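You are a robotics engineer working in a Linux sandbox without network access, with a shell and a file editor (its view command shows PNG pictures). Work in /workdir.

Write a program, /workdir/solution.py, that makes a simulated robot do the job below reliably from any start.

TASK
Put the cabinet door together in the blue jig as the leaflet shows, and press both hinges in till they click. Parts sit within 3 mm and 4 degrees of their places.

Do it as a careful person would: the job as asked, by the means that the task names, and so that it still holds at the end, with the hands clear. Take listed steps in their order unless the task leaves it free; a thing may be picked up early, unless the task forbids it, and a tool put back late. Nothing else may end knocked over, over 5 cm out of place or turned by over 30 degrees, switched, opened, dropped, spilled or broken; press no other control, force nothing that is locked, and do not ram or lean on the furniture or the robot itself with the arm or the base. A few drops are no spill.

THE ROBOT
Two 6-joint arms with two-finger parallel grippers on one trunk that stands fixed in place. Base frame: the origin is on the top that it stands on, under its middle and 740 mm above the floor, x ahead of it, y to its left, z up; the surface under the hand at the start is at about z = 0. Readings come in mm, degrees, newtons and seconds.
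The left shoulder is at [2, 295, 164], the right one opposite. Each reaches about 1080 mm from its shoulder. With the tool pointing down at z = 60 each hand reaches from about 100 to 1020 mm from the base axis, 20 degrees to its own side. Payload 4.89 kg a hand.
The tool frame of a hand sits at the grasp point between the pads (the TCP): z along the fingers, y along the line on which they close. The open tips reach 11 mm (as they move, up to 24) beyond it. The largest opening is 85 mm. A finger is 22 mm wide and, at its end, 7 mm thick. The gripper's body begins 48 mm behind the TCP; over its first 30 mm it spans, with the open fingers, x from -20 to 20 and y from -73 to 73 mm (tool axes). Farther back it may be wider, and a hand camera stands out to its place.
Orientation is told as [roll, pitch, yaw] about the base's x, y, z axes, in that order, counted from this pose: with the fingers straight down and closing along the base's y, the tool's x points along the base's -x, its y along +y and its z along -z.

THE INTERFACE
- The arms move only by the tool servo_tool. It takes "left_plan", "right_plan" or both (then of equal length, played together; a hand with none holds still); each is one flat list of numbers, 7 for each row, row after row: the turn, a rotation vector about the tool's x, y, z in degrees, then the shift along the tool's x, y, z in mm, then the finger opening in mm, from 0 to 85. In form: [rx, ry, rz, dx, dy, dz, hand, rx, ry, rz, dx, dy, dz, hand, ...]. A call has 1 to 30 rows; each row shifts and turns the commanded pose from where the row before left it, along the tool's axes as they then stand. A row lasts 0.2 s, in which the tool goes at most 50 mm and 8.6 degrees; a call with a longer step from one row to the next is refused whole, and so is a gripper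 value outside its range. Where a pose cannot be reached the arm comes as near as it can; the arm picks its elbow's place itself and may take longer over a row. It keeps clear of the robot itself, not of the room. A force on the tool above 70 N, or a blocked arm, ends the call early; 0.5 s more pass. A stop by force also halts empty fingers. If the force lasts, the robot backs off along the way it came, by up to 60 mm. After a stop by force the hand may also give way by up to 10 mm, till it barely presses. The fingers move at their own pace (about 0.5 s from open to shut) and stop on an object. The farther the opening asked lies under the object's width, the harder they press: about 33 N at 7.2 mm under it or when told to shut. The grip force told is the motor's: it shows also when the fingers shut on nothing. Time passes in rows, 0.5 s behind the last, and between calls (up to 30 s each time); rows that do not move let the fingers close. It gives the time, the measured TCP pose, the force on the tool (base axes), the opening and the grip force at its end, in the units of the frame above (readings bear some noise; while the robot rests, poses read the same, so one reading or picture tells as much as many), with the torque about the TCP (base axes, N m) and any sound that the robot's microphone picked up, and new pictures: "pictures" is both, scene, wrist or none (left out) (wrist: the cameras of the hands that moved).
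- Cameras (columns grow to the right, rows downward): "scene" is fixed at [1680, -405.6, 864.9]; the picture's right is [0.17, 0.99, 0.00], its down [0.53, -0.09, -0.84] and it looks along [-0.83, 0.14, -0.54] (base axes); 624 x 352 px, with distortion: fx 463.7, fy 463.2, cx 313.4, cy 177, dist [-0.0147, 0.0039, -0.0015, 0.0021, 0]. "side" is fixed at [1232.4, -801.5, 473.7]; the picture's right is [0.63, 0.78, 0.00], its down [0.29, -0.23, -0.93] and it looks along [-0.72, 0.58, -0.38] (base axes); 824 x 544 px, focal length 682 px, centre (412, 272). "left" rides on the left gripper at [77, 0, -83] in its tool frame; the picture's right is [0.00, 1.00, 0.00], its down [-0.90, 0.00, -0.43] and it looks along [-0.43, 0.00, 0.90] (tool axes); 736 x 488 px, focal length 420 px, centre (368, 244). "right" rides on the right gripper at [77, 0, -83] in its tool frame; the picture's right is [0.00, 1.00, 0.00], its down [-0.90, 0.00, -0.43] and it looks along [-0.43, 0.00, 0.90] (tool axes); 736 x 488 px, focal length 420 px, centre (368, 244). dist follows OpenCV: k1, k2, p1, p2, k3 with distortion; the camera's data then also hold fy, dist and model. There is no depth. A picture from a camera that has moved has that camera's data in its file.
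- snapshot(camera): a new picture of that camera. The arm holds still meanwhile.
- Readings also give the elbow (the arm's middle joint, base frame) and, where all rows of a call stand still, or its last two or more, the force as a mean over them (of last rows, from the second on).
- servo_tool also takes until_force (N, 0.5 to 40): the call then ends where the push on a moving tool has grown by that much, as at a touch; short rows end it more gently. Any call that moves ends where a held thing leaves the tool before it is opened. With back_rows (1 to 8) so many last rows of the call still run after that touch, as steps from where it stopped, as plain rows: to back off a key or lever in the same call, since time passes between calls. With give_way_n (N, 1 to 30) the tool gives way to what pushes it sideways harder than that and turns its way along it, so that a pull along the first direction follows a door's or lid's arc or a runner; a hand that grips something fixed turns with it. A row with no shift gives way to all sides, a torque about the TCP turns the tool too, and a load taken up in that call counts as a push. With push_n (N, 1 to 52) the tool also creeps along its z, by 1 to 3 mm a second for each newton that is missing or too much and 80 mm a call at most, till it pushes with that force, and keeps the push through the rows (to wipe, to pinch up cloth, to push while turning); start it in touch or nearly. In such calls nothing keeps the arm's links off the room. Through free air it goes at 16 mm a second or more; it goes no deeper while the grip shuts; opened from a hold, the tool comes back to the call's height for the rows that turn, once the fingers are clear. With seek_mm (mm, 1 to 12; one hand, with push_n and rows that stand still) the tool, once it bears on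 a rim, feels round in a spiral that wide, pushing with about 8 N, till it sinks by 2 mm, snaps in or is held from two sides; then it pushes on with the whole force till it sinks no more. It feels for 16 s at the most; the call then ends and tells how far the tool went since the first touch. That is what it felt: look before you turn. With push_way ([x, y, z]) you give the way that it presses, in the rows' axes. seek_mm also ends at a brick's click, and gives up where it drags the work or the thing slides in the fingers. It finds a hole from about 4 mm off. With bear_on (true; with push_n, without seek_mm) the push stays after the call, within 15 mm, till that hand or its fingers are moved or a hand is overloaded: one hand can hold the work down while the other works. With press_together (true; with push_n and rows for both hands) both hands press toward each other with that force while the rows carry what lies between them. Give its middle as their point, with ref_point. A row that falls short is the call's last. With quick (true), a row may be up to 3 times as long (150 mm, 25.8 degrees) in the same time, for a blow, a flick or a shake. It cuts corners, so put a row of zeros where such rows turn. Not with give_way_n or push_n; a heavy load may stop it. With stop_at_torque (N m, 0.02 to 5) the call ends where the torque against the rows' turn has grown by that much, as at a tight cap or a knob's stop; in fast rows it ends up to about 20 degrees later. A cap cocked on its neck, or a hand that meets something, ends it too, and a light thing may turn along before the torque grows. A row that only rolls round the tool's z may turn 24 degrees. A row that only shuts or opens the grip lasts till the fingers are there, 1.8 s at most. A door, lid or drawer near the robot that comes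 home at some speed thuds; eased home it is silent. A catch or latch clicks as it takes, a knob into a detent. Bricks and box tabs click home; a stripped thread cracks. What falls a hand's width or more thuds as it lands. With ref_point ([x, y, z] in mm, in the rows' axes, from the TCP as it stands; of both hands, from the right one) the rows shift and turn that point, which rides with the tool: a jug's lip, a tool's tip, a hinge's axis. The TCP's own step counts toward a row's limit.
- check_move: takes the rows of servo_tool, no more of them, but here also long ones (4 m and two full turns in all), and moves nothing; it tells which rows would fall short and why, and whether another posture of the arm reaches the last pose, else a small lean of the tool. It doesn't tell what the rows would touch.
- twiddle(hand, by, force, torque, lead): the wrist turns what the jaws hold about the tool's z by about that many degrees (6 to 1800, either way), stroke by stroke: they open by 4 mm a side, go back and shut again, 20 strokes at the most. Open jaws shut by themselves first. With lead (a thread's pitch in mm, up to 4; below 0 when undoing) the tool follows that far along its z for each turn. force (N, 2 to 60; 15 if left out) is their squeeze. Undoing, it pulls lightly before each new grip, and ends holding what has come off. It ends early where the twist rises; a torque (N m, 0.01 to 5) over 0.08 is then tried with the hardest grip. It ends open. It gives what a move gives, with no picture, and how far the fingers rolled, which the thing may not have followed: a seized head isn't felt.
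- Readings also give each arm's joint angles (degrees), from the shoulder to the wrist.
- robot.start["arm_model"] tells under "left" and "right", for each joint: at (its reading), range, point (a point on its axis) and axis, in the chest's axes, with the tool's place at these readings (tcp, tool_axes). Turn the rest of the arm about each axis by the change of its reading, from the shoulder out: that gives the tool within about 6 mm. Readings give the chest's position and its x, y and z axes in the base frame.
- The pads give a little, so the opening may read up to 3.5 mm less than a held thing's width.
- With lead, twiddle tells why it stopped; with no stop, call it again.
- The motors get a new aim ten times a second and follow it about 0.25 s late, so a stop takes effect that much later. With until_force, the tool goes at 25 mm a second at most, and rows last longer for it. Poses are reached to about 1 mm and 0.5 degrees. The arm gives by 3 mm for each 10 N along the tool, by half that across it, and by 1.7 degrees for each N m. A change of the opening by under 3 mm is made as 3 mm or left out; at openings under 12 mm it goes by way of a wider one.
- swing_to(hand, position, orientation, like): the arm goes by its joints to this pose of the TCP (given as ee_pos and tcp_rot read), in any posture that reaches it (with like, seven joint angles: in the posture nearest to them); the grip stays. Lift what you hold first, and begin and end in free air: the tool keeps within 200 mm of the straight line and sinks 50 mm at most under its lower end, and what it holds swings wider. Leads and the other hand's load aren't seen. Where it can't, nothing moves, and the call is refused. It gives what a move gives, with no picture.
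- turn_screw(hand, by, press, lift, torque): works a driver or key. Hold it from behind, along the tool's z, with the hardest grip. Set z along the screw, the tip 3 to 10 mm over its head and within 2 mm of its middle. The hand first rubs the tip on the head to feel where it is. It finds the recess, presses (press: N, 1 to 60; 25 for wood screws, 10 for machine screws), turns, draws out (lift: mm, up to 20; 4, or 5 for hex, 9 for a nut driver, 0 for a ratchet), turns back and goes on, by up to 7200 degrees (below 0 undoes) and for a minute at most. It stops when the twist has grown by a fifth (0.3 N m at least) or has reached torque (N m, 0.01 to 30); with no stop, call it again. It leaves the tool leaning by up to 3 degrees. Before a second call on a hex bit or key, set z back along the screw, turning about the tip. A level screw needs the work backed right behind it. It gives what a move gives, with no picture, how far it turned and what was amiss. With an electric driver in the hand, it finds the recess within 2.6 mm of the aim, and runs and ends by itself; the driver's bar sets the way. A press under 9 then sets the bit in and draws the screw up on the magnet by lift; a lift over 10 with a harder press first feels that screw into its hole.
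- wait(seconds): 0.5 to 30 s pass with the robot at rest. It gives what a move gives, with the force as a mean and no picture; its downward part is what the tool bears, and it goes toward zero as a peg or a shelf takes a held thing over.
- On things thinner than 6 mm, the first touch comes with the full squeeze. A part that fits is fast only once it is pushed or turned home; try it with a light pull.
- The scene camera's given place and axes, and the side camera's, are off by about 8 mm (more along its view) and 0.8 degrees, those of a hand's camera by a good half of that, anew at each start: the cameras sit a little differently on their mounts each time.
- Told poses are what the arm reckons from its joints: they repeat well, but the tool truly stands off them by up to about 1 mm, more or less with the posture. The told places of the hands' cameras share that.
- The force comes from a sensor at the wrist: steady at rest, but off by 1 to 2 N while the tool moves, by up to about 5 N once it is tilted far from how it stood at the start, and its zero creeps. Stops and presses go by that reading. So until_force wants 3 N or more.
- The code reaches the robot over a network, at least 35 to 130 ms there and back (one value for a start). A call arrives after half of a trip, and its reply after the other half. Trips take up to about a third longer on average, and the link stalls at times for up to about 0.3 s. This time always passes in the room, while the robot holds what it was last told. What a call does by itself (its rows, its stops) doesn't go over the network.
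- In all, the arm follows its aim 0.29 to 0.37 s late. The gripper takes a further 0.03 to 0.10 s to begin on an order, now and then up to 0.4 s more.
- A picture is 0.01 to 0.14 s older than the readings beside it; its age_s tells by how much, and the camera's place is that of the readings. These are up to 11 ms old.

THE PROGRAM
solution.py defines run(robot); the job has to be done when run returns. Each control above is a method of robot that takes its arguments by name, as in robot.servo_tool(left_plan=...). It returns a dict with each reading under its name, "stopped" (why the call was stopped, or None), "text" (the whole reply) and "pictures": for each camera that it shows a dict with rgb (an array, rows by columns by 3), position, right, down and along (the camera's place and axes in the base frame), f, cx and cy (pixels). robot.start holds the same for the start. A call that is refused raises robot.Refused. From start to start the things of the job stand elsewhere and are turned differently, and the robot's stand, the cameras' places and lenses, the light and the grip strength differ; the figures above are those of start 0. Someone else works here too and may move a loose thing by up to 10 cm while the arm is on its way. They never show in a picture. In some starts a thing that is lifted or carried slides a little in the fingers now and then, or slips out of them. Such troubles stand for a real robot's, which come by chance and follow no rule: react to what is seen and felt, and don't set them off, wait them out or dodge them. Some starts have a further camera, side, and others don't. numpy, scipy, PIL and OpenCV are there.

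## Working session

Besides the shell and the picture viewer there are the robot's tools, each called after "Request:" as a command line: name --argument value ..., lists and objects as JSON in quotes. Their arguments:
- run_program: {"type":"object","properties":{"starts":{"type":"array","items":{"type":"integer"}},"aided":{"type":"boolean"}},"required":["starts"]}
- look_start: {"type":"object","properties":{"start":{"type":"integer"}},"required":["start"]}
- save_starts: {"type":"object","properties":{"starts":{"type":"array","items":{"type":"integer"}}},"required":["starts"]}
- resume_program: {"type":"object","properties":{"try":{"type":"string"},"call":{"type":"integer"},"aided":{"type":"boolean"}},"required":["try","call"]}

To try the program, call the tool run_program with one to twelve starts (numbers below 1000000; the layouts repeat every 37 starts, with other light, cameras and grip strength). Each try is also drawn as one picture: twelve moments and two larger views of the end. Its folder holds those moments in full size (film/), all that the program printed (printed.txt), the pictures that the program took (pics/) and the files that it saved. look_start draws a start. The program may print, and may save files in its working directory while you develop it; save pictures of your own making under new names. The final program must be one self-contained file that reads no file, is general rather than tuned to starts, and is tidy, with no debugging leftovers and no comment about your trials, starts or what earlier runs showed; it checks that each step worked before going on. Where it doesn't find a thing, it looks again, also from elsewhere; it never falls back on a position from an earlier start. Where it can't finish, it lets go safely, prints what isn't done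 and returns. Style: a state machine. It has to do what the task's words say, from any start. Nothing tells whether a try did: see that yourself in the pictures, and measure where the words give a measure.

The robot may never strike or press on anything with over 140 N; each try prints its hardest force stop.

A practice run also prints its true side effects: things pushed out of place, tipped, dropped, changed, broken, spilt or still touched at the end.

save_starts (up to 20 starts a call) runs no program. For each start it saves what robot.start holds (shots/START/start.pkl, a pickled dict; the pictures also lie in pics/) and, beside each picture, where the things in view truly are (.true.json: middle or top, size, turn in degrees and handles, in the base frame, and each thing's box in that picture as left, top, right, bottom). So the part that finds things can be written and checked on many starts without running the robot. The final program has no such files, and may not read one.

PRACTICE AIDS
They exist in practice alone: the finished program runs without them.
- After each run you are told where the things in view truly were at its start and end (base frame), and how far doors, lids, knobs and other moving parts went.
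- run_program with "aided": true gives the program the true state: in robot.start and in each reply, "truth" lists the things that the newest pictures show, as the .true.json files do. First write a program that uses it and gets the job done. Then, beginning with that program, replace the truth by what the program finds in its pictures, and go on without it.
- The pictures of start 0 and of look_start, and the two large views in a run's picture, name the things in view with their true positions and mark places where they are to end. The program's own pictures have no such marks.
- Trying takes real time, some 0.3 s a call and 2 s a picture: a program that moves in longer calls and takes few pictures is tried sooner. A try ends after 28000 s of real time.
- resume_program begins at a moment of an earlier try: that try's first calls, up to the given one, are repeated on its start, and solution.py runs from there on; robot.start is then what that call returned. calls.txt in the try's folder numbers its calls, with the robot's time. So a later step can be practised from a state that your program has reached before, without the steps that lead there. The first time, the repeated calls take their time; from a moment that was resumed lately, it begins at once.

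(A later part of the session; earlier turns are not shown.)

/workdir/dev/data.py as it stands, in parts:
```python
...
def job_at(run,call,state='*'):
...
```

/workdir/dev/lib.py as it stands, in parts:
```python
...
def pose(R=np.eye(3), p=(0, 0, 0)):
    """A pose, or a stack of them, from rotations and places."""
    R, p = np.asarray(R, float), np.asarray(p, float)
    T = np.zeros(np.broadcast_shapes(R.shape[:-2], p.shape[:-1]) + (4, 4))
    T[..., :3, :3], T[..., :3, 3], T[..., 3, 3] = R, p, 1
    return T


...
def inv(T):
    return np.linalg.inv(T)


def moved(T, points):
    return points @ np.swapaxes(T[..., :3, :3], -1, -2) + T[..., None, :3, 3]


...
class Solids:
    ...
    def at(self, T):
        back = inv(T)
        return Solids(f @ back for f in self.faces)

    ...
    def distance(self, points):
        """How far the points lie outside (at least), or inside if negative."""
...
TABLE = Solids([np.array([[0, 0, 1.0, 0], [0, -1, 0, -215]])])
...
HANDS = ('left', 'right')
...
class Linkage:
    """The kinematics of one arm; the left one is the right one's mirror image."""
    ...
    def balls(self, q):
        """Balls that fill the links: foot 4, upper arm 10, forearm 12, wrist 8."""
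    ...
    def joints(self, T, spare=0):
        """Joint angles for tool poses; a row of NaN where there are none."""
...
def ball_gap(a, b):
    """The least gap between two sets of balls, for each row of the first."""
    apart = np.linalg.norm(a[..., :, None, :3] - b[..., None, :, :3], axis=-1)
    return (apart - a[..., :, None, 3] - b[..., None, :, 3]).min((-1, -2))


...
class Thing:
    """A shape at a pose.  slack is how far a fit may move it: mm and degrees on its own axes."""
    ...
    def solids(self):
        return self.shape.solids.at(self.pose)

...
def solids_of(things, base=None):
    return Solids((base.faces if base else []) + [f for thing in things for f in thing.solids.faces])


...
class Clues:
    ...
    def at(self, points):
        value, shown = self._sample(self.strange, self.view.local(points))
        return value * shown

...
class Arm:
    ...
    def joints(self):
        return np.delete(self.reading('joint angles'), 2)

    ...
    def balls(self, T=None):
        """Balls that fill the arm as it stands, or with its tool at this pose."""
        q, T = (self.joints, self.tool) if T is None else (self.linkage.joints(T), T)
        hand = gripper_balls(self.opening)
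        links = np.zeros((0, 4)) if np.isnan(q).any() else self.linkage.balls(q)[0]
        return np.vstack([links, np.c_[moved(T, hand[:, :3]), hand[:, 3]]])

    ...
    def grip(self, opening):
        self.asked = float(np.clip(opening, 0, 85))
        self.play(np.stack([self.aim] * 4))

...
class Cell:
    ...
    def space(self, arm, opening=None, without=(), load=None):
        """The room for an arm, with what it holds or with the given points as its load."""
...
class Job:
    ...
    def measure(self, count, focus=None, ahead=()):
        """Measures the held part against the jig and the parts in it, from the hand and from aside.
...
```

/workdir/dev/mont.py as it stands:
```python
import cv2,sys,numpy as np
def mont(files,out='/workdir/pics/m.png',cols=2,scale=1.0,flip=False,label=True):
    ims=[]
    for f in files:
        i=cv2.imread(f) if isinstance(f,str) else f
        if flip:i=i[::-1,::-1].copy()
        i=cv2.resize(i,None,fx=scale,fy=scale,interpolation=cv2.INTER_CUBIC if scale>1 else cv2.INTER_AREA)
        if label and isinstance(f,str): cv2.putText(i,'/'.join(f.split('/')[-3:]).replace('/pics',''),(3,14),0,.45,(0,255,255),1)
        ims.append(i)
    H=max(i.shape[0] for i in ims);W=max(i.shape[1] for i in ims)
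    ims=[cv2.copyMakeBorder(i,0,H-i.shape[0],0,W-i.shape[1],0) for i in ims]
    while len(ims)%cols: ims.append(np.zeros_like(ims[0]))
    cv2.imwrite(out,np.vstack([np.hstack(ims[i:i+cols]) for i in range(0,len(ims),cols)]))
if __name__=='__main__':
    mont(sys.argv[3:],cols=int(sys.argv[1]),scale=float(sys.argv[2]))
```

```bash
cd /workdir/dev; cat > t3.py <<'EOF'
from data import *
for run,call in (('022_start3',353),('022_start8',628)):
    j=job_at(run,call,'take');c=j.cell;arm=j.worker;part=j.part
    tool=part.pose@j.grip.tools;q=arm.linkage.joints(tool);print(run,q,'tool',tool[:3,3],tool[:3,2],'kit',(inv(c.kit.pose)@tool)[:3,3])
    b=arm.linkage.balls(q)[0];print(np.c_[b[14:26],moved(inv(c.kit.pose),b[14:26,:3]),c.space(arm).solids.distance(b[14:26,:3])-b[14:26,3]])
    print('gap to upper arm/foot',ball_gap(b[None,14:26],b[None,:4]))
EOF
python3 t3.py; grep -n "leant" ../runs/022_start8/printed.txt | cut -c1-90;grep -n "leant" ../runs/022_start3/printed.txt | cut -c1-90
```

```text
022_start3 [[ 42.91  18.64 112.95 131.4   90.1   -2.07]] tool [355.83  37.35  64.05] [-0. -0. -1.] kit [235.14 -82.7   63.17]
[[ 184.76 -294.48  530.09   44.    121.73  272.66  529.47  217.47]
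 [ 205.57 -275.13  504.87   44.    120.67  244.27  504.22  192.22]
 [ 226.39 -255.78  479.64   44.    119.61  215.89  478.97  172.51]
 [ 247.2  -236.43  454.42   44.    118.56  187.51  453.73  166.44]
 [ 268.02 -217.08  429.19   44.    117.5   159.13  428.48  141.03]
 [ 288.83 -197.73  403.97   44.    116.44  130.75  403.24  115.63]
 [ 309.65 -178.38  378.74   44.    115.38  102.37  377.99   90.23]
 [ 330.46 -159.03  353.51   44.    114.33   73.98  352.74   64.82]
 [ 351.28 -139.68  328.29   44.    113.27   45.6   327.5    39.42]
 [ 389.1  -144.12  306.38   46.     83.37   22.04  305.57   15.34]
 [ 363.91 -117.02  306.38   46.    120.35   20.66  305.57   15.36]
 [ 336.67  -87.72  306.38   46.    160.32   19.17  305.57   15.39]]
gap to upper arm/foot [270.43]
022_start8 [[  9.58  28.42 101.32 127.65  91.49 150.43]] tool [ 625.31 -194.97   41.82] [-0.03 -0.03 -1.  ] kit [-120.75  -60.14   42.14]
[[ 299.98 -372.29  502.63   44.    -15.95  295.83  502.51  190.51]
 [ 328.8  -367.43  478.34   44.    -32.9   271.98  478.25  166.25]
 [ 357.61 -362.57  454.05   44.    -49.84  248.14  453.99  141.99]
 [ 386.43 -357.7   429.76   44.    -66.78  224.3   429.73  138.07]
 [ 415.24 -352.84  405.47   44.    -83.73  200.46  405.47  135.07]
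 [ 444.06 -347.98  381.17   44.   -100.67  176.61  381.22  110.82]
 [ 472.87 -343.11  356.88   44.   -117.61  152.77  356.96   86.56]
 [ 501.69 -338.25  332.59   44.   -134.56  128.93  332.7    62.3 ]
 [ 530.5  -333.39  308.3    44.   -151.5   105.08  308.44   38.04]
 [ 560.35 -357.76  287.21   46.   -189.85  101.19  287.37   14.97]
 [ 554.19 -321.27  287.21   46.   -159.7    79.74  287.38   14.98]
 [ 547.54 -281.83  287.21   46.   -127.1    56.56  287.4    15.  ]]
gap to upper arm/foot [295.7]
433:   # 634 ['the right forearm leant on something, up to 22 N'] {'the right forearm lean
435:   # 636 ['the right forearm leant on something, up to 40 N', 'hardest press of base, 
436:   # 637 ['the right forearm leant on something, up to 48 N', 'hardest press of base, 
437:   # 638 ['the right forearm leant on something, up to 49 N', 'hardest press of base, 
439:   # 639 ['the right forearm leant on something, up to 43 N', 'hardest press of base, 
246:   # 357 ['the right forearm leant on something, up to 19 N'] {'the right forearm lean
248:   # 359 ['the right forearm leant on something, up to 29 N'] {'the right forearm lean
249:   # 360 ['the right forearm leant on something, up to 40 N', 'hardest press of base, 
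250:   # 361 ['the right forearm leant on something, up to 41 N', 'hardest press of base, 
252:   # 362 ['the right forearm leant on something, up to 34 N', 'hardest press of base, 
```

View /workdir/runs/022_start3/film.png

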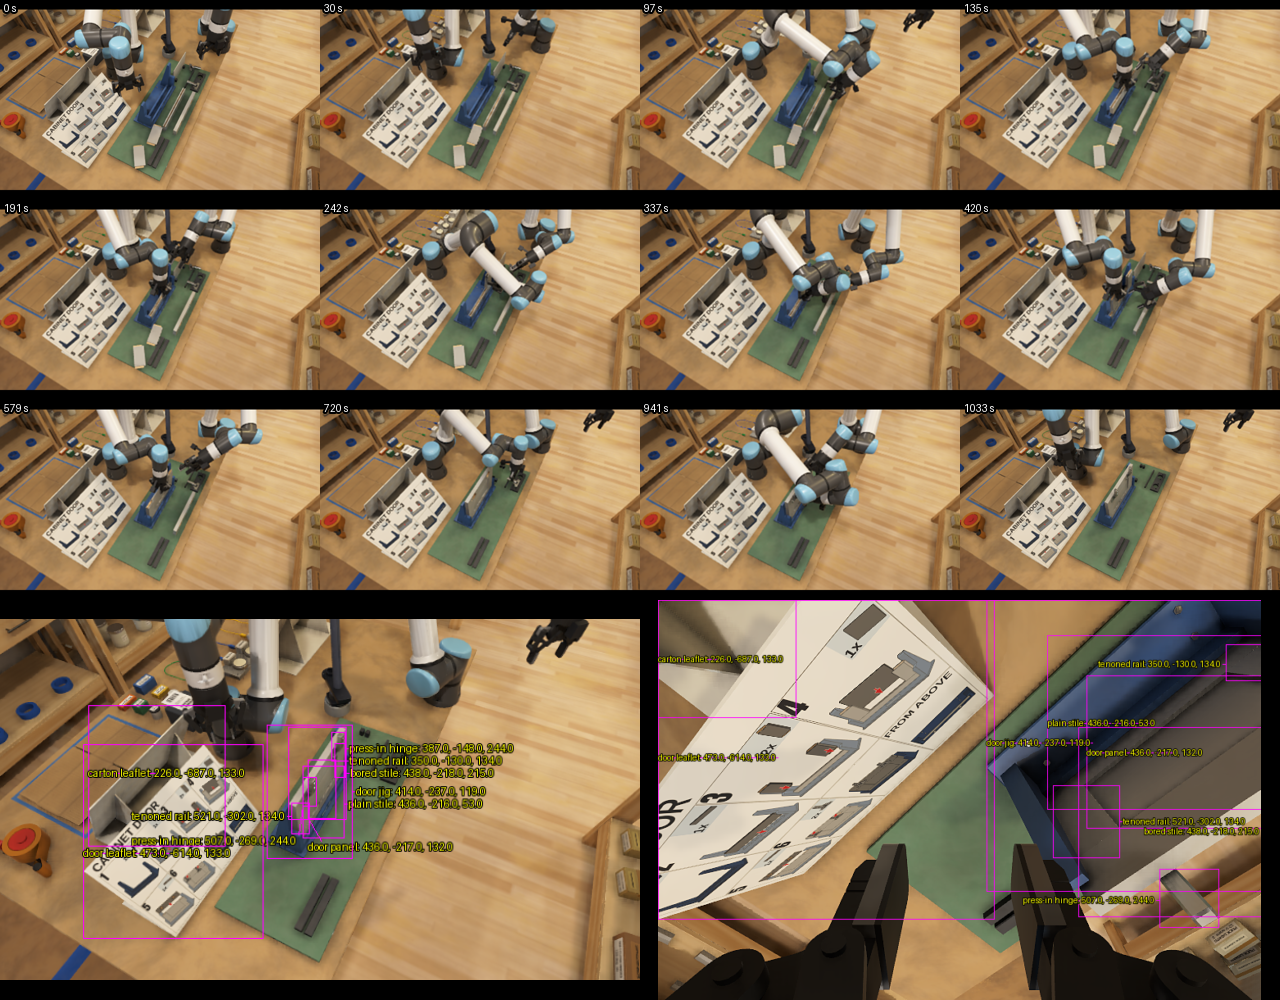

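```bash
cd /workdir/dev; cat > t3.py <<'EOF'
from data import *
rows=[]
L={h:Linkage(h,pickle.load(open('/workdir/shots/0/start.pkl','rb'))) for h in HANDS}
for f in sorted(glob.glob('/workdir/runs/02[02]_start*/s*.pkl')):
    d=pickle.load(open(f,'rb'))
    if any(p[1] is None for p in d['parts']): continue
    for h,(aim,asked,held,grasp,width) in d['arms'].items():
        T=aim
        if d['state']=='take' and h==d['worker']: T=d['parts'][d['part']][1]@d['grip']['tools']
        q=L[h].joints(T,-5)
        if np.isnan(q).any(): continue
        b=L[h].balls(q)[0]
        so=solids_of([Thing('kit',d['kit'])]+[Thing(*p) for i,p in enumerate(d['parts']) if i!=held],TABLE.at(d['kit']))
        rows.append((f[14:],h,so.distance(b[:,:3]),b[:,3]))
for name,ix in (('upper',range(4,14)),('fore shaft',range(14,23)),('fore end',[23]),('fore end',[24]),('fore end',[25]),('fore end',[26]),('wrist',range(27,31)),('tool',range(31,35))):
    r=sorted(rows,key=lambda r:r[2][list(ix)].min())[:5]
    print(name,list(ix)[0],rows[0][3][list(ix)[0]],[(x[0][:-4],x[1][0],round(float(x[2][list(ix)].min()),1)) for x in r])
print(len(rows[0][2]))
EOF
python3 t3.py; python3 -c "
import pickle;s=pickle.load(open('/workdir/shots/0/start.pkl','rb'));print(s['arm_model']['right'])"
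```

```text
upper 4 50.0 [('020_start2/s1060_recover', 'r', 96.3), ('020_start2/s1060_survey', 'r', 96.3), ('022_start1/s472_choose', 'r', 98.2), ('022_start1/s472_press', 'r', 98.2), ('022_start26/s349_choose', 'r', 98.4)]
fore shaft 14 44.0 [('020_start2/s990_take', 'r', 57.0), ('022_start1/s363_take', 'r', 58.4), ('022_start6/s290_take', 'r', 61.3), ('022_start1/s425_take', 'r', 61.6), ('022_start26/s626_plan', 'r', 75.6)]
fore end 23 46.0 [('022_start13/s374_take', 'r', 58.7), ('022_start8/s628_take', 'r', 61.0), ('022_start3/s353_take', 'r', 61.3), ('020_start2/s831_take', 'r', 61.7), ('020_start2/s964_take', 'r', 62.7)]
fore end 24 46.0 [('022_start8/s628_take', 'r', 61.0), ('022_start3/s353_take', 'r', 61.4), ('020_start2/s831_take', 'r', 61.7), ('020_start2/s964_take', 'r', 62.8), ('020_start2/s975_take', 'r', 62.8)]
fore end 25 46.0 [('022_start8/s628_take', 'r', 61.0), ('022_start3/s353_take', 'r', 61.4), ('020_start2/s831_take', 'r', 61.6), ('020_start1/s224_take', 'r', 65.2), ('022_start1/s142_take', 'r', 65.8)]
fore end 26 46.0 [('022_start8/s628_take', 'r', 61.0), ('022_start3/s353_take', 'r', 61.4), ('020_start2/s831_take', 'r', 61.5), ('020_start1/s224_take', 'r', 65.2), ('022_start1/s142_take', 'r', 65.8)]
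wrist 27 46.0 [('022_start26/s308_take', 'r', 58.2), ('022_start13/s159_take', 'r', 63.0), ('022_start0/s085_take', 'r', 63.6), ('022_start3/s093_take', 'r', 67.0), ('022_start8/s837_take', 'r', 67.6)]
tool 31 45.0 [('022_start8/s911_lay_down', 'l', 56.2), ('022_start0/s421_take', 'r', 65.1), ('022_start0/s428_carry', 'r', 65.3), ('022_start6/s347_take', 'r', 66.2), ('022_start6/s356_carry', 'r', 66.3)]
35
{'at': [-22.27, -5.3, 0.0, 93.17, 87.91, 90.02, -22.27], 'range': [[-170.0, 170.0], [-95.0, 112.0], [0.0, 0.0], [2.0, 164.0], [-66.0, 273.0], [-170.0, 170.0], [-175.0, 175.0]], 'point': [[60.0, -420.0, 0.0], [112.3, -292.3, 0.0], [112.3, -292.3, 0.0], [26.3, -398.7, 423.2], [388.9, -547.1, 437.8], [437.0, -429.6, 437.8], [529.6, -467.5, 337.9]], 'axis': [[0.0, 0.0, 1.0], [0.3789, 0.9254, 0.0], [0.0, 0.0, 0.0], [0.3789, 0.9254, 0.0], [-0.3789, -0.9254, 0.0], [-0.9254, 0.3789, -0.0007], [0.0006, -0.0006, -1.0]], 'slides': [False, False, False, False, False, False, False], 'tcp': [529.7, -467.6, 195.8], 'tool_axes': [[-1.0, 0.0, -0.0006], [0.0, 1.0, -0.0006], [0.0006, -0.0006, -1.0]]}
```

```bash
cd /workdir; grep -n -A62 "^STATE insert" runs/022_start13/printed.txt | head -75 | cut -c1-130 | grep -v "stopped in row"; grep -n -B3 "^STATE insert" runs/022_start13/printed.txt | head -4
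```

```text
50:STATE insert 255.90 82
51-steered [ -0.08  -0.95 105.79  -0.12  -0.2    0.02]
52-lead [ -0.08  -0.81 104.09  -0.12  -0.2    0.02] [-0.49 -0.35 -0.3 ] [ 0.05 -0.06  0.01] 0.00
53-lead [ -0.29  -0.74 102.49  -0.12  -0.2    0.02] [-0.14 -0.14 -0.2 ] [ 0.01 -0.04  0.01] -0.02
54-lead [ -0.29  -0.74 101.29  -0.12  -0.2    0.02] [-0.28 -0.42 -0.3 ] [ 0.04 -0.06  0.02] -0.02
55-lead [-0.08 -0.66 99.69 -0.12 -0.2   0.02] [-0.57 -0.42 -0.1 ] [ 0.05 -0.09  0.01] -0.02
56-lead [-0.15 -0.59 97.69 -0.12 -0.2   0.02] [-0.14  0.28 -0.3 ] [-0.06 -0.03  0.03] -0.01
57-lead [-0.15 -0.59 96.79 -0.12 -0.2   0.02] [-0.21  0.07 -0.2 ] [-0.04 -0.04  0.03] -0.01
58-lead [-0.18 -0.56 94.99 -0.02 -0.1   0.02] [ 0.57 -0.28  0.9 ] [0.04 0.01 0.01] -0.06
59-lead [ 0.22 -0.53 94.08  0.08  0.    0.02] [2.05 0.07 2.6 ] [-0.04  0.13  0.03] -0.15
60-lead [ 1.   -0.6  93.48  0.08  0.    0.02] [2.19 0.07 3.1 ] [-0.04  0.21  0.03] -0.08
61-lead [ 1.   -0.31 91.88  0.08  0.    0.12] [ 4.52 -0.43  3.9 ] [0.03 0.24 0.04] -0.37
62-lead [ 1.67 -0.53 89.98  0.08  0.1   0.02] [ 3.04 -0.22  3.3 ] [0.02 0.28 0.02] -0.13
64-lead [ 3.81 -0.2  79.09  0.18 -0.4   0.12] [ 4.38 -0.14  1.8 ] [-0.02  0.02  0.07] -0.57
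66-lead [ 1.99 -0.45 78.58  0.08  0.    0.02] [-0.42 -0.28 -0.4 ] [ 0.03 -0.06 -0.01] 0.00
68-lead [ 2.63  0.05 73.38  0.08  0.    0.02] [-0.35  0.07 -0.3 ] [-0.01 -0.06  0.02] -0.01
70-lead [ 2.36 -0.15 70.98  0.08  0.2   0.12] [ 0.92 -0.78  0.9 ] [0.06 0.13 0.06] 0.00
71-again the plain stile does not go home
72-STATE line_up 285.30 106
73-weak 0.26
74-measured [-3.1  -0.08  0.73  0.32  9.68 -0.12] sup 0.87 613 kit 0.84 []
75-gate [  1.51  -3.09 105.78  -0.11  -0.31  -0.06]
76-measured [ 0.18  0.16 -0.1  -0.05  0.04  0.03] sup 0.93 605 kit 0.86 []
77-gate [  0.54  -0.97 105.98  -0.16  -0.27  -0.03]
78:STATE insert 305.80 118
79-steered [ -0.31  -1.54 106.68  -0.16  -0.27  -0.03]
80-lead [ -0.17  -1.54 104.98  -0.16  -0.27  -0.03] [-0.57 -0.28  0.3 ] [ 0.02 -0.09  0.01] -0.02
81-lead [  0.04  -1.61 103.38  -0.16  -0.27  -0.03] [-0.64 -0.78  0.2 ] [ 0.11 -0.1   0.03] -0.02
82-lead [  0.04  -1.61 102.78  -0.16  -0.27  -0.03] [-0.85 -0.71  0.6 ] [ 0.08 -0.12  0.03] -0.02
83-lead [ -0.52  -0.9  100.68  -0.16  -0.27  -0.03] [-0.57 -0.28  0.6 ] [ 0.04 -0.09  0.03] -0.03
84-lead [-0.24 -0.9  98.78 -0.16 -0.27 -0.03] [-0.78 -0.35  0.4 ] [ 0.04 -0.13  0.03] -0.03
85-lead [-0.87 -1.25 97.58 -0.16 -0.27 -0.03] [-0.64 -0.35  0.4 ] [ 0.04 -0.11  0.01] -0.03
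86-lead [-1.01 -1.39 95.98 -0.16 -0.27 -0.03] [-0.5  -0.35  0.4 ] [ 0.04 -0.08  0.02] -0.02
87-lead [-1.01 -1.25 94.18 -0.16 -0.27 -0.03] [-0.5  -0.21  0.4 ] [ 0.04 -0.07  0.02] -0.01
88-lead [-0.79 -1.53 92.87 -0.16 -0.07 -0.03] [ 0.14 -0.85  1.6 ] [ 0.12 -0.05  0.03] -0.11
89-lead [-0.57 -1.12 91.77  0.04 -0.07  0.01] [-0.57 -0.57  0.8 ] [ 0.08 -0.11  0.04] -0.06
90-lead [-0.42 -1.16 89.48  0.14 -0.37 -0.08] [-0.85 -0.71  0.6 ] [ 0.1  -0.13  0.04] -0.03
91-lead [-0.06 -1.07 65.08  0.14 -0.37 -0.08] [-0.85 -0.28  0.7 ] [ 0.03 -0.11  0.03] -0.02
92-lead [ 0.45 -0.84 39.88  0.14 -0.37 -0.08] [-0.78 -0.21  0.8 ] [ 0.03 -0.08  0.03] -0.00
93-lead [ 0.1  -0.62 30.38  0.14 -0.37 -0.08] [-0.5  -0.21  0.8 ] [ 0.02 -0.06  0.01] -0.02
94-lead [-0.04 -0.47 29.38  0.14 -0.37 -0.08] [-0.28 -0.28  0.2 ] [ 0.03 -0.04  0.03] -0.01
95-lead [ 0.1  -0.47 27.68  0.14 -0.37 -0.08] [-0.5 -0.5  1.4] [ 0.06 -0.07  0.03] -0.04
96-lead [ 0.17 -0.54 25.98  0.14 -0.37 -0.08] [-0.5  -0.35  0.6 ] [ 0.03 -0.07  0.03] -0.02
97-lead [ 0.14 -0.23 24.38  0.24 -0.27 -0.06] [-0.78  0.78  1.2 ] [ 0.11 -0.08  0.01] -0.00
98-lead [ 0.45 -0.25 23.78  0.14 -0.37  0.02] [-0.42  0.57  0.9 ] [ 0.02 -0.06 -0.  ] -0.03
99-lead [ 0.38 -0.04 22.08  0.14 -0.37  0.02] [-1.41 -0.    0.7 ] [ 0.01 -0.15  0.03] 0.02
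100-lead [-0.25 -0.01 20.38  0.24 -0.37 -0.06] [0.28 1.13 0.6 ] [ 0.12 -0.05  0.03] -0.10
101-lead [-0.18 -0.03 18.68  0.14 -0.37  0.02] [-0.71 -0.14  1.3 ] [ 0.15 -0.11  0.07] -0.04
102-lead [ 0.53 -0.03  3.28  0.14 -0.37 -0.08] [-1.13 -0.57  0.6 ] [ 0.06 -0.16  0.04] -0.03
103-lead [ 0.6   0.05  2.78  0.14 -0.37 -0.08] [-1.06 -0.07  0.7 ] [ 0.01 -0.13  0.02] -0.01
104-lead [ 0.39 -0.02  1.28  0.14 -0.37  0.02] [-1.41 -0.42  0.8 ] [ 0.06 -0.11  0.05] 0.06
105-lead [-0.02  0.1   0.47  0.33 -0.17 -0.04] [-1.91  3.18  2.3 ] [ 0.08 -0.    0.04] 0.20
106-lead [-0.12  0.05  0.17  0.14 -0.07  0.02] [0.21 1.34 4.6 ] [-0.01  0.07  0.05] -0.06
107-STATE release 341.80 148
108-released [-0.19 -0.01  0.75  0.04  0.05 -0.01] 0.96
109-STATE choose 352.30 153
110-choose rail [-2.32  7.32  7.24 -3.06] [121.5  40.  134. ]
111-STATE locate 352.30 153
112-   rail [-275.2   77.3   21.7] x [ 0.98  0.18 -0.03] up [-0.03 -1.   -0.01] sup 0.77 695 cover 1.00
113-STATE plan 368.70 159
114-plan right line_up 3.40 81.00 [  0.   -19.48  10.  ] [0. 1. 0.] [0. 0. 1.] [121.5   39.94 134.    -0.     0.     0.  ]
115-STATE take 368.70 159
116-there rail 0.79 310.33 1.00 [-0.86 -0.78 -0.23  0.56  0.11 -0.68]
117-there rail 0.79 245.66 1.00 [-0.51 -0.64 -0.14  0.49  0.11 -0.81]
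118-gripped 57.10 [0.2 0.4 0.7] [ 0.15 -0.26 -0.31  0.16  0.25 -0.17]
119-STATE carry 391.60 168
120-STATE line_up 402.90 171
121-measured [-0.77  1.79  0.49  1.84 -0.22 -0.38] sup 0.84 348 kit 0.84 [0.74]
122-gate [-1.84 -1.54 13.46  0.15 -0.16  0.14]
123-measured [-0.4  -0.21 -0.12 -0.15 -0.05  0.09] sup 0.86 453 kit 0.82 [0.9]
124-gate [ 0.46 -0.49 12.95  0.   -0.21  0.33]
47-gate [  0.38  -3.68 105.92  -0.22  -0.12   0.22]
48-measured [-1.21 -0.    0.37  0.09 -0.08 -0.2 ] sup 0.88 562 kit 0.87 []
49-gate [  0.41  -1.73 106.59  -0.12  -0.2    0.02]
50:STATE insert 255.90 82
```

```bash
cd /workdir; awk '/^STATE take/{c++} c>=1' runs/022_start26/printed.txt | grep -v "stopped in row" | awk '/^STATE release/{exit} {print}' | grep -v "^lead \[.* \(10[0-9]\|9[89]\)\.[0-9]* " | cut -c1-125 | head -120
```

```text
STATE take 299.60 86
there plain stile 0.84 204.00 1.00 [ 0.   -0.49  1.96 -0.43 -0.15  0.04]
there plain stile 0.95 144.67 1.00 [ 0.   -0.47  1.47  0.06  0.17  0.01]
gripped 18.70 [-1.  -0.6 -0.5] [-0.21  0.39 -0.09 -0.05  0.27  0.02]
STATE carry 322.10 95
STATE line_up 335.60 98
measured [ 0.31 -0.53  0.87 -0.91 -0.07 -0.07] sup 0.90 194 kit 0.85 []
gate [ -0.56  -3.07 106.06   0.07  -0.02  -0.08]
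measured [-0.01  0.46 -0.12  0.59 -0.18 -0.09] sup 0.88 517 kit 0.85 []
gate [ -0.78  -0.48 106.14  -0.04   0.1   -0.17]
STATE insert 356.10 110
steered [ -0.29  -1.68 106.43  -0.04   0.1   -0.17]
lead [-0.29 -1.39 96.83 -0.04  0.1  -0.17] [-0.71 -0.85  0.1 ] [ 0.12 -0.11 -0.01] -0.01
lead [-0.29 -1.39 95.53 -0.04  0.1  -0.17] [-0.64 -0.07  0.4 ] [ 0.01 -0.09 -0.  ] -0.01
lead [-0.5  -1.46 94.43 -0.04  0.1  -0.17] [-0.64 -0.64  0.3 ] [ 0.09 -0.09 -0.  ] -0.01
lead [-0.43 -1.53 92.73 -0.04  0.1  -0.17] [ 0.5  -0.21  1.1 ] [ 0.04 -0.01  0.01] -0.08
lead [-0.24 -1.46 91.94 -0.04  0.4  -0.17] [ 1.7  -0.43  2.4 ] [0.06 0.13 0.01] -0.10
lead [-0.06 -1.46 91.14 -0.04  0.5  -0.17] [2.12 0.14 3.  ] [-0.02  0.22  0.01] -0.06
lead [ 0.37 -1.46 89.24 -0.04  0.5  -0.17] [2.19 0.49 2.9 ] [-0.13  0.18  0.04] -0.11
lead [ 1.22 -1.42 83.73  0.06  0.   -0.27] [ 0.78 -0.07 -0.4 ] [ 0.05 -0.06 -0.03] -0.17
lead [ 0.32 -2.01 80.84 -0.04  0.4  -0.37] [-0.21 -0.64 -0.3 ] [ 0.1  -0.04 -0.01] -0.01
lead [-0.5  -1.46 70.74  0.16  0.3   0.03] [ 0.42  0.42 -0.5 ] [-0.06  0.03 -0.01] -0.03
lead [-0.15 -0.81 59.64  0.16  0.3   0.03] [ 0.07 -0.49 -0.3 ] [ 0.08 -0.01 -0.  ] -0.02
again the plain stile does not go home
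STATE line_up 390.30 137
weak 0.18
measured [-2.29 -0.04  0.88  0.35 14.66  0.13] sup 0.85 570 kit 0.84 []
gate [ -2.03  -3.33 107.81  -0.06   0.26  -0.1 ]
measured [ 0.54  0.2  -0.82 -0.34  0.02  0.1 ] sup 0.81 518 kit 0.76 []
gate [ -2.11  -1.89 107.2   -0.39   0.18   0.  ]
STATE insert 411.00 149
steered [ -0.    -0.34 105.81   0.38  -0.02  -0.  ]
lead [-0.   -0.57 96.61  0.28 -0.02 -0.03] [-0.85 -0.14  1.  ] [ 0.05 -0.08 -0.  ] 0.00
lead [ 0.14 -0.43 94.81  0.28 -0.02 -0.03] [-0.07 -0.5   0.9 ] [0.09 0.01 0.01] -0.01
lead [-0.43 -1.   93.71  0.28 -0.02 -0.03] [-0.71 -0.28  0.7 ] [ 0.06 -0.08  0.01] -0.01
lead [-0.77 -1.14 92.09  0.28  0.18 -0.03] [ 0.85 -0.14  2.1 ] [0.06 0.07 0.  ] -0.11
lead [-0.79 -1.13 91.47  0.29  0.48 -0.03] [2.41 0.56 3.5 ] [-0.04  0.25 -0.03] -0.18
lead [-0.26 -0.84 89.67  0.29  0.38  0.07] [3.04 0.07 3.2 ] [-0.01  0.28  0.02] -0.22
lead [ 1.19 -0.11 79.61  0.38 -0.02 -0.  ] [ 1.41 -0.85  0.5 ] [0.16 0.05 0.02] -0.15
lead [ 0.54 -0.56 76.08  0.28  0.28 -0.03] [ 0.64 -0.07  0.4 ] [0.04 0.1  0.  ] 0.00
lead [ 0.41  0.02 67.21  0.57 -0.02  0.05] [ 0.78 -0.21  0.7 ] [0.02 0.06 0.02] -0.06
lead [ 0.55  0.29 44.86  0.48 -0.52  0.03] [ 2.9  -0.07  3.6 ] [0.08 0.16 0.03] -0.35
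lead [ 0.72  0.22 44.77  0.48 -0.62  0.03] [ 0.92 -0.5   2.9 ] [0.08 0.08 0.03] -0.14
again the plain stile does not go home
STATE line_up 446.60 175
weak 0.31
measured [-2.55 -0.43  2.25  0.15 19.57 -0.15] sup 0.89 640 kit 0.89 []
line_up: the plain stile has slid too far in the fingers
STATE recover 450.60 179
STATE set_aside 460.90 181
STATE carry 460.90 181
STATE lay_down 469.80 183
STATE choose 478.50 186
STATE survey 478.50 186
kit [ 569.87 -222.08    0.52    0.02   -0.04  135.01] 0.84 [array([-2.2 , -4.02,  8.99, -0.26,  0.51, -0.15]), array([ 2.72, 
   panel [295.5  40.2  74. ] x [-1. -0.  0.] up [ 0. -0.  1.] sup 0.92 898 cover 0
   plain stile [ 29.8 -28.2  40.5] x [ 1.    0.05 -0.  ] up [-0. -0.  1.] sup 0.94 1591 cover 0
   bored stile [   0.2 -124.7   40.9] x [ 1.  0. -0.] up [-0. -0.  1.] sup 0.94 1041 cover 0
   rail [-327.2   12.6   22.9] x [-0.58 -0.81  0.  ] up [0. 1. 0.] sup 0.91 1002 cover 0
   rail [-219.9   37.7   28.9] x [ 0.94 -0.34 -0.01] up [-0.01  0.99 -0.12] sup 0.96 889 cover 0
   hinge [283.3 -26.1  25.4] x [ 0.63 -0.77  0.07] up [ 0.07 -0.06  1.  ] sup 0.84 1271 cover 0
   hinge [428.1 -88.4  18.7] x [ 0.24 -0.93 -0.28] up [-0.28 -0.38  0.88] sup 0.83 1217 cover 0
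STATE choose 524.10 205
choose plain stile [0.] [ 0.  40.  52.5]
STATE locate 524.10 205
   plain stile [ 30.9 -28.   40. ] x [1.   0.05 0.  ] up [0. 0. 1.] sup 0.84 713 cover 1.00
STATE plan 565.10 210
plan right line_up 4.30 43.00 [-0.    0.   29.79] [ 0.  0. -1.] [-1.  0. -0.] [ 0.  40.  52.5 -0.  -0.   0. ]
STATE take 565.10 210
there plain stile 0.98 204.33 1.00 [-0.    0.08  1.79 -0.34 -0.06  0.08]
there plain stile 0.97 135.00 1.00 [-0.    0.6   1.59  0.12  0.01  0.08]
gripped 18.70 [-0.8 -0.8  0.3] [ 0.05 -0.05  0.64  0.09 -0.02 -0.03]
STATE carry 591.00 219
STATE line_up 593.90 220
measured [ 0.44 -0.89  0.93 -0.27  0.06 -0.06] sup 0.90 107 kit 0.92 []
gate [  0.18  -2.46 105.67  -0.36  -0.1    0.09]
weak 0.76
measured [-0.78  0.12 -0.48 -0.22 -0.08  0.01] sup 0.76 380 kit 0.80 []
gate [ -0.34  -0.35 105.39  -0.18   0.03   0.11]
STATE insert 616.40 231
steered [ -0.34  -0.35 105.39  -0.18   0.03   0.11]
lead [-0.2  -0.49 96.29 -0.18  0.03  0.11] [-0.71 -0.57  1.3 ] [ 0.09 -0.09 -0.  ] 0.00
lead [-0.2  -0.63 94.79 -0.18  0.03  0.11] [-0.85  0.28  1.3 ] [-0.04 -0.12 -0.01] -0.01
lead [ 0.01 -0.42 93.09 -0.18  0.03  0.11] [-0.35  0.35  0.9 ] [-0.04 -0.05 -0.01] -0.00
lead [-0.26 -0.49 92.59 -0.18  0.23  0.11] [0.71 0.28 2.  ] [-0.02  0.05 -0.02] -0.05
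lead [ 0.1  -0.63 91.7  -0.18  0.43  0.11] [1.77 0.07 3.3 ] [-0.02  0.13 -0.01] -0.10
lead [ 0.5  -0.42 89.8  -0.18  0.53  0.11] [2.41 0.42 3.6 ] [-0.08  0.18  0.02] -0.14
lead [ 1.66  0.01 81.49 -0.18 -0.07  0.11] [ 1.98 -0.71  0.7 ] [-0.07 -0.06 -0.06] -0.32
lead [ 0.89 -0.7  79.69 -0.18  0.13  0.11] [-0.21  0.64  1.  ] [-0.08 -0.03 -0.01] 0.00
lead [ 0.52 -0.2  69.2  -0.18  0.43  0.01] [-0.64  0.35  1.4 ] [-0.07 -0.1   0.01] -0.01
lead [ 0.12  0.06 68.   -0.28  0.33 -0.09] [-0.14  0.71  1.  ] [-0.11 -0.03  0.01] -0.01
again the plain stile does not go home
STATE line_up 645.50 254
weak 0.26
measured [-1.68 -0.14  1.13 -0.01 11.3   0.06] sup 0.84 358 kit 0.78 []
gate [  0.13  -2.46 105.48  -0.18   0.23  -0.07]
measured [-0.13  0.17 -0.    0.06  0.18  0.  ] sup 0.85 396 kit 0.84 []
gate [  0.13   0.02 105.5   -0.03   0.11  -0.05]
STATE insert 674.20 269
steered [  0.13   0.02 105.5   -0.03   0.11  -0.05]
lead [ 0.18 -0.02 97.91  0.07 -0.09 -0.03] [-0.07  0.35  0.2 ] [-0.05  0.01 -0.01] 0.01
lead [ 0.39 -0.09 96.01  0.07 -0.09 -0.03] [ 0.5  -0.21  0.6 ] [0.04 0.09 0.01] 0.01
lead [ 0.39 -0.09 95.11  0.07 -0.09 -0.03] [ 0.21 -0.5   0.5 ] [ 0.08  0.06 -0.  ] 0.02
lead [ 0.53 -0.09 93.21  0.07 -0.09 -0.03] [ 0.28 -0.85  0.7 ] [0.12 0.08 0.02] 0.02
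lead [ 0.46 -0.3  91.61  0.07 -0.09 -0.03] [ 0.85 -0.85  0.6 ] [0.13 0.15 0.02] 0.02
lead [ 0.46 -0.01 89.91  0.07 -0.09 -0.03] [ 0.57 -0.99  1.  ] [0.14 0.17 0.03] 0.07
lead [ 0.45 -0.15 65.31  0.07 -0.09 -0.03] [ 0.5  -0.35  1.3 ] [0.06 0.16 0.03] 0.05
lead [ 0.08 -0.07 40.01  0.07 -0.09 -0.03] [ 0.57 -0.28  1.1 ] [0.04 0.12 0.01] 0.02
lead [ 0.08 -0.2  30.31  0.07 -0.09 -0.03] [ 1.63  0.21 -0.4 ] [-0.03  0.23  0.  ] 0.02
lead [ 0.29 -0.13 28.61  0.07 -0.09 -0.03] [ 1.34 -0.35  0.2 ] [0.04 0.21 0.01] 0.03
lead [ 0.36 -0.2  27.71  0.07 -0.09 -0.03] [ 1.2 -0.5  0.1] [0.06 0.18 0.02] 0.02
lead [ 0.43 -0.13 25.81  0.07 -0.09 -0.03] [ 0.35 -0.64  0.2 ] [0.1  0.07 0.01] 0.02
lead [ 0.36 -0.2  24.01  0.07 -0.09 -0.03] [ 0.92 -0.5  -0.1 ] [0.08 0.15 0.01] 0.03
lead [ 0.5  -0.06 23.01  0.07 -0.09 -0.03] [ 0.99 -0.99 -0.2 ] [0.13 0.15 0.03] 0.02
lead [ 0.78 -0.2  21.31  0.07 -0.09 -0.03] [ 0.71 -0.42 -0.3 ] [0.06 0.11 0.01] 0.03
lead [ 0.5  -0.2  19.41  0.07 -0.09 -0.03] [ 1.13 -0.42 -0.2 ] [0.05 0.16 0.01] 0.02
lead [ 0.64 -0.06 18.61  0.07 -0.09 -0.03] [ 0.64 -0.5  -0.1 ] [0.06 0.12 0.01] 0.04
lead [ 0.28  0.16  3.91  0.07 -0.09 -0.03] [ 0.57 -0.42  0.4 ] [0.05 0.11 0.01] 0.02
lead [ 0.56 -0.41  2.21  0.07 -0.09 -0.03] [ 0.42 -0.99  1.4 ] [0.13 0.12 0.04] 0.03
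lead [-0.74 -0.05  0.4   0.07  0.01 -0.03] [ 0.78 -0.07  1.9 ] [ 0.17 -0.    0.19] -0.15
```

```bash
cd /workdir; ls runs/022_start13/d*.jpg | head -14; python3 - <<'EOF'
import cv2,glob
f=sorted(glob.glob('/workdir/runs/022_start13/d*measure.jpg'))[1];print(f);im=cv2.imread(f);print(im.shape)
cv2.imwrite('/tmp/v.jpg',im[:,736:])
EOF
```

```text
runs/022_start13/d01_survey.jpg
runs/022_start13/d02_locate.jpg
runs/022_start13/d03_survey.jpg
runs/022_start13/d04_locate.jpg
runs/022_start13/d05_measure.jpg
runs/022_start13/d06_measure.jpg
runs/022_start13/d07_measure.jpg
runs/022_start13/d08_measure.jpg
runs/022_start13/d09_released.jpg
runs/022_start13/d10_locate.jpg
runs/022_start13/d11_measure.jpg
runs/022_start13/d12_measure.jpg
runs/022_start13/d13_released.jpg
runs/022_start13/d14_locate.jpg
/workdir/runs/022_start13/d06_measure.jpg
(488, 2208, 3)
```

View /tmp/v.jpg

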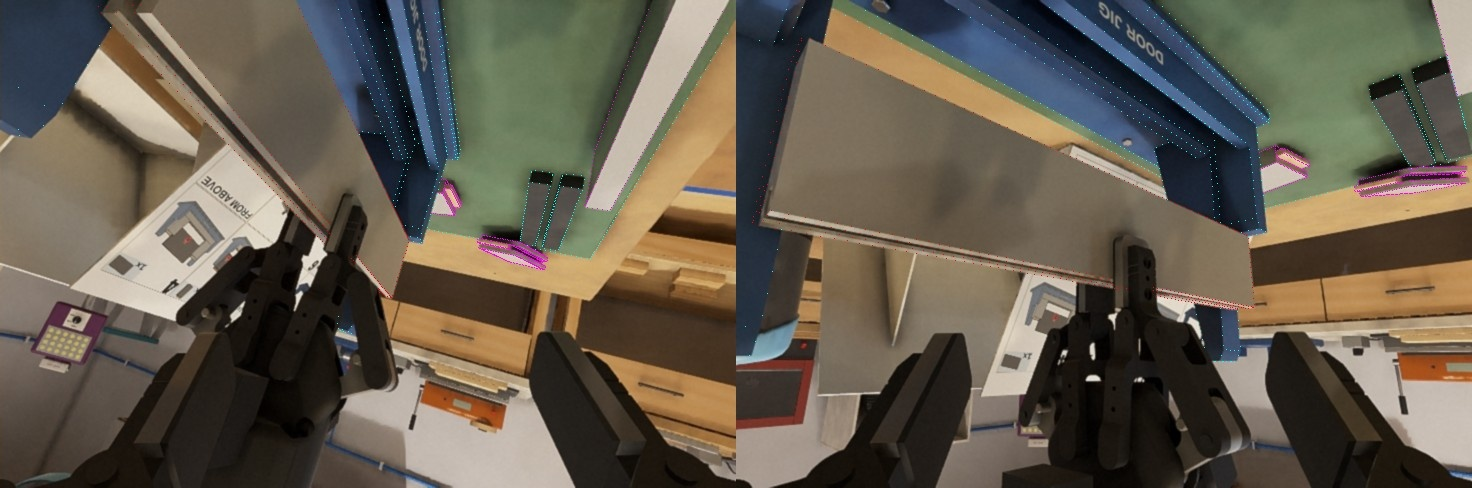

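```bash
cd /workdir; ls; wc -l src/*; cat dev/b.sh; cat dev/dbg.py; cat dev/ed.py
```

```text
dev
lay.py
pics
runs
shots
solution.py
src
src_020
start0
   200 src/p1_geom.py
    73 src/p2_shapes.py
   203 src/p3_robot.py
   269 src/p4_vision.py
   218 src/p4b_search.py
   278 src/p5_arm.py
   192 src/p6_grasp.py
   640 src/p7_job.py
  2073 total
cd /workdir; cat src/p1_geom.py src/p2_shapes.py src/p3_robot.py src/p4_vision.py src/p4b_search.py src/p5_arm.py src/p6_grasp.py $(ls src/p7*.py 2>/dev/null) > dev/lib.py
cat dev/lib.py "$@" > solution.py


import pickle
np.set_printoptions(precision=2, suppress=True, linewidth=200)
def note(*a):
    print(*[('%.2f' % x if isinstance(x, (float, np.floating)) else x) for x in a], flush=True)
def tell(cell, p):
    T = inv(cell.kit.pose) @ p.pose
    note('  ', p.kind, T[:3, 3].round(1), 'x', T[:3, 0], 'up', T[2, :3], 'sup', p.support, int(p.seen), 'cover', getattr(p, 'cover', 0))
SHOTS = [0]
def shot(cell, views, name, part=None):
    SHOTS[0] += 1
    if not views: return
    things = [t for t in cell.things() if part is None or t.kind != part.kind or gap(t.pose, part.pose)[0] > 25] + ([part] if part else [])
    solids, ims = solids_of(things), []
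    for v in views:
        im = np.ascontiguousarray(v.image[..., ::-1].clip(0, 255).astype(np.uint8))
        for t in things:
            P = moved(t.pose, t.shape.edges); P = P[v.shows(P, solids)]
            for u in v.pixels(P):
                cv2.circle(im, tuple(u.round().astype(int)), 0, (0, 0, 255) if t is part else (255, 255, 0) if t.kind == 'kit' else (255, 0, 255), -1)
        ims.append(im)
    ims += [ims[0] * 0] * (-len(ims) % 3 if len(ims) > 3 else 0)
    cv2.imwrite('d%02d_%s.jpg' % (SHOTS[0], name), np.vstack([np.hstack(ims[i:i + 3]) for i in range(0, len(ims), 3)]), [1, 90])
    pickle.dump(([(v.camera, v.told, v.pose, v.wobble, v.fingers and v.fingers.faces, v.balls) for v in views], [(t.kind, t.pose) for t in cell.things()], part and (part.kind, part.pose)),
                open('d%02d_%s.pkl' % (SHOTS[0], name), 'wb'))
CALLS = [0]
_call = Cell.call
def call(self, *a, **k):
    CALLS[0] += 1
    r = _call(self, *a, **k)
    odd = [l for l in r['text'].split('\n') if l.strip() and not l.startswith(('time_s', 'left_', 'right_', 'left joints allow', 'right joints allow', 'chest'))]
    keys = [x for x in r if not x.startswith(('time_s', 'left_', 'right_', 'left joints allow', 'right joints allow', 'chest', 'text', 'stopped', 'pictures'))]
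    if odd or keys: note('   #', CALLS[0], odd, {x: r[x] for x in keys})
    return r
Cell.call = call
_snap = Cell.view
def snap(self, camera, picture=None):
    CALLS[0] += picture is None
    return _snap(self, camera, picture)
Cell.view = snap
def dump(job, state):
    c = job.cell
    if c.kit.pose is None: return
    ix = lambda p: c.parts.index(p) if p in c.parts else None
    allp = job.places + job.stands
    g = getattr(job, 'grip', None)
    d = dict(state=state, kit=c.kit.pose, mounts=c.mounts, parts=[(p.kind, p.pose) for p in c.parts], fitted=[ix(p.part) for p in job.places],
             arms={h: (a.aim, a.asked, ix(a.held), a.grasp, a.width) for h, a in c.arms.items()}, part=ix(job.part), worker=job.worker.hand,
             target=job.target and allp.index(job.target), place=job.place and allp.index(job.place), grip=g and dict(g.__dict__, onward=g.onward and dict(g.onward.__dict__, onward=None)), origin=job.origin, rests={h: a.rest for h, a in c.arms.items()},
             alike=getattr(job, 'alike', None), then=getattr(job, 'then', None) and job.then.__name__,
             clicked=[p.clicked for p in job.places], clicks=c.clicks, trail=job.trail)
    pickle.dump(d, open('s%03d_%s.pkl' % (CALLS[0], state), 'wb'))
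def run(robot):
    if 'RESUME' not in globals():
        return Job(robot).run()
    import base64
    d = pickle.loads(base64.b64decode(RESUME)); CALLS[0] = d['call']
    start = dict(robot.start); start['arm_model'] = d['arm_model']
    start['pictures'] = {h: dict(p, rgb=np.zeros((488, 736, 3), np.uint8)) for h, p in d['pictures'].items()}
    robot.start = start
    job = Job(robot); c = job.cell; allp = job.places + job.stands
    c.kit.pose, c.mounts, c.parts = d['kit'], d['mounts'], [Thing(*p) for p in d['parts']]
    at = lambda L, i: None if i is None else L[i]
    for p, i in zip(job.places, d['fitted']): p.part = at(c.parts, i)
    for h, (aim, asked, held, grasp, width) in d.get('arms', {}).items():
        a = c.arms[h]; a.aim, a.asked, a.held, a.grasp, a.width = aim, asked, at(c.parts, held), grasp, width
    job.part, job.target, job.place, job.alike = at(c.parts, d.get('part')), at(allp, d.get('target')), at(allp, d.get('place')), d.get('alike')
    job.worker, job.origin = c.arms[d.get('worker', 'right')], d.get('origin')
    mk = lambda g: g and GRIPS['hinge'][0].but(**dict(g, onward=mk(g.get('onward'))))
    job.grip = mk(d.get('grip'))
    for h, r in d.get('rests', {}).items(): c.arms[h].rest = r
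    if d.get('then'): job.then = getattr(job, d['then'])
    for p, k in zip(job.places, d.get('clicked', [])): p.clicked = k
    job.in_doubt = False
    c.clicks, job.trail = d.get('clicks', 0), d.get('trail', [])
    first = getattr(job, d['state'])
    def once():
        del job.survey
        return first
    job.survey = once
    job.run()
def sub(f,a,b):
    f='/workdir/'+f
    s=open(f).read(); assert s.count(a)==1,(f,a,s.count(a)); open(f,'w').write(s.replace(a,b))
J='src/p7_job.py'
def between(f,a,b,new):
    s=open('/workdir/'+f).read(); assert s.count(a)==1 and s.count(b)>=1,(a,b,s.count(a),s.count(b))
    i=s.index(a); j=s.index(b,i); open('/workdir/'+f,'w').write(s[:i]+new+s[j:])
```

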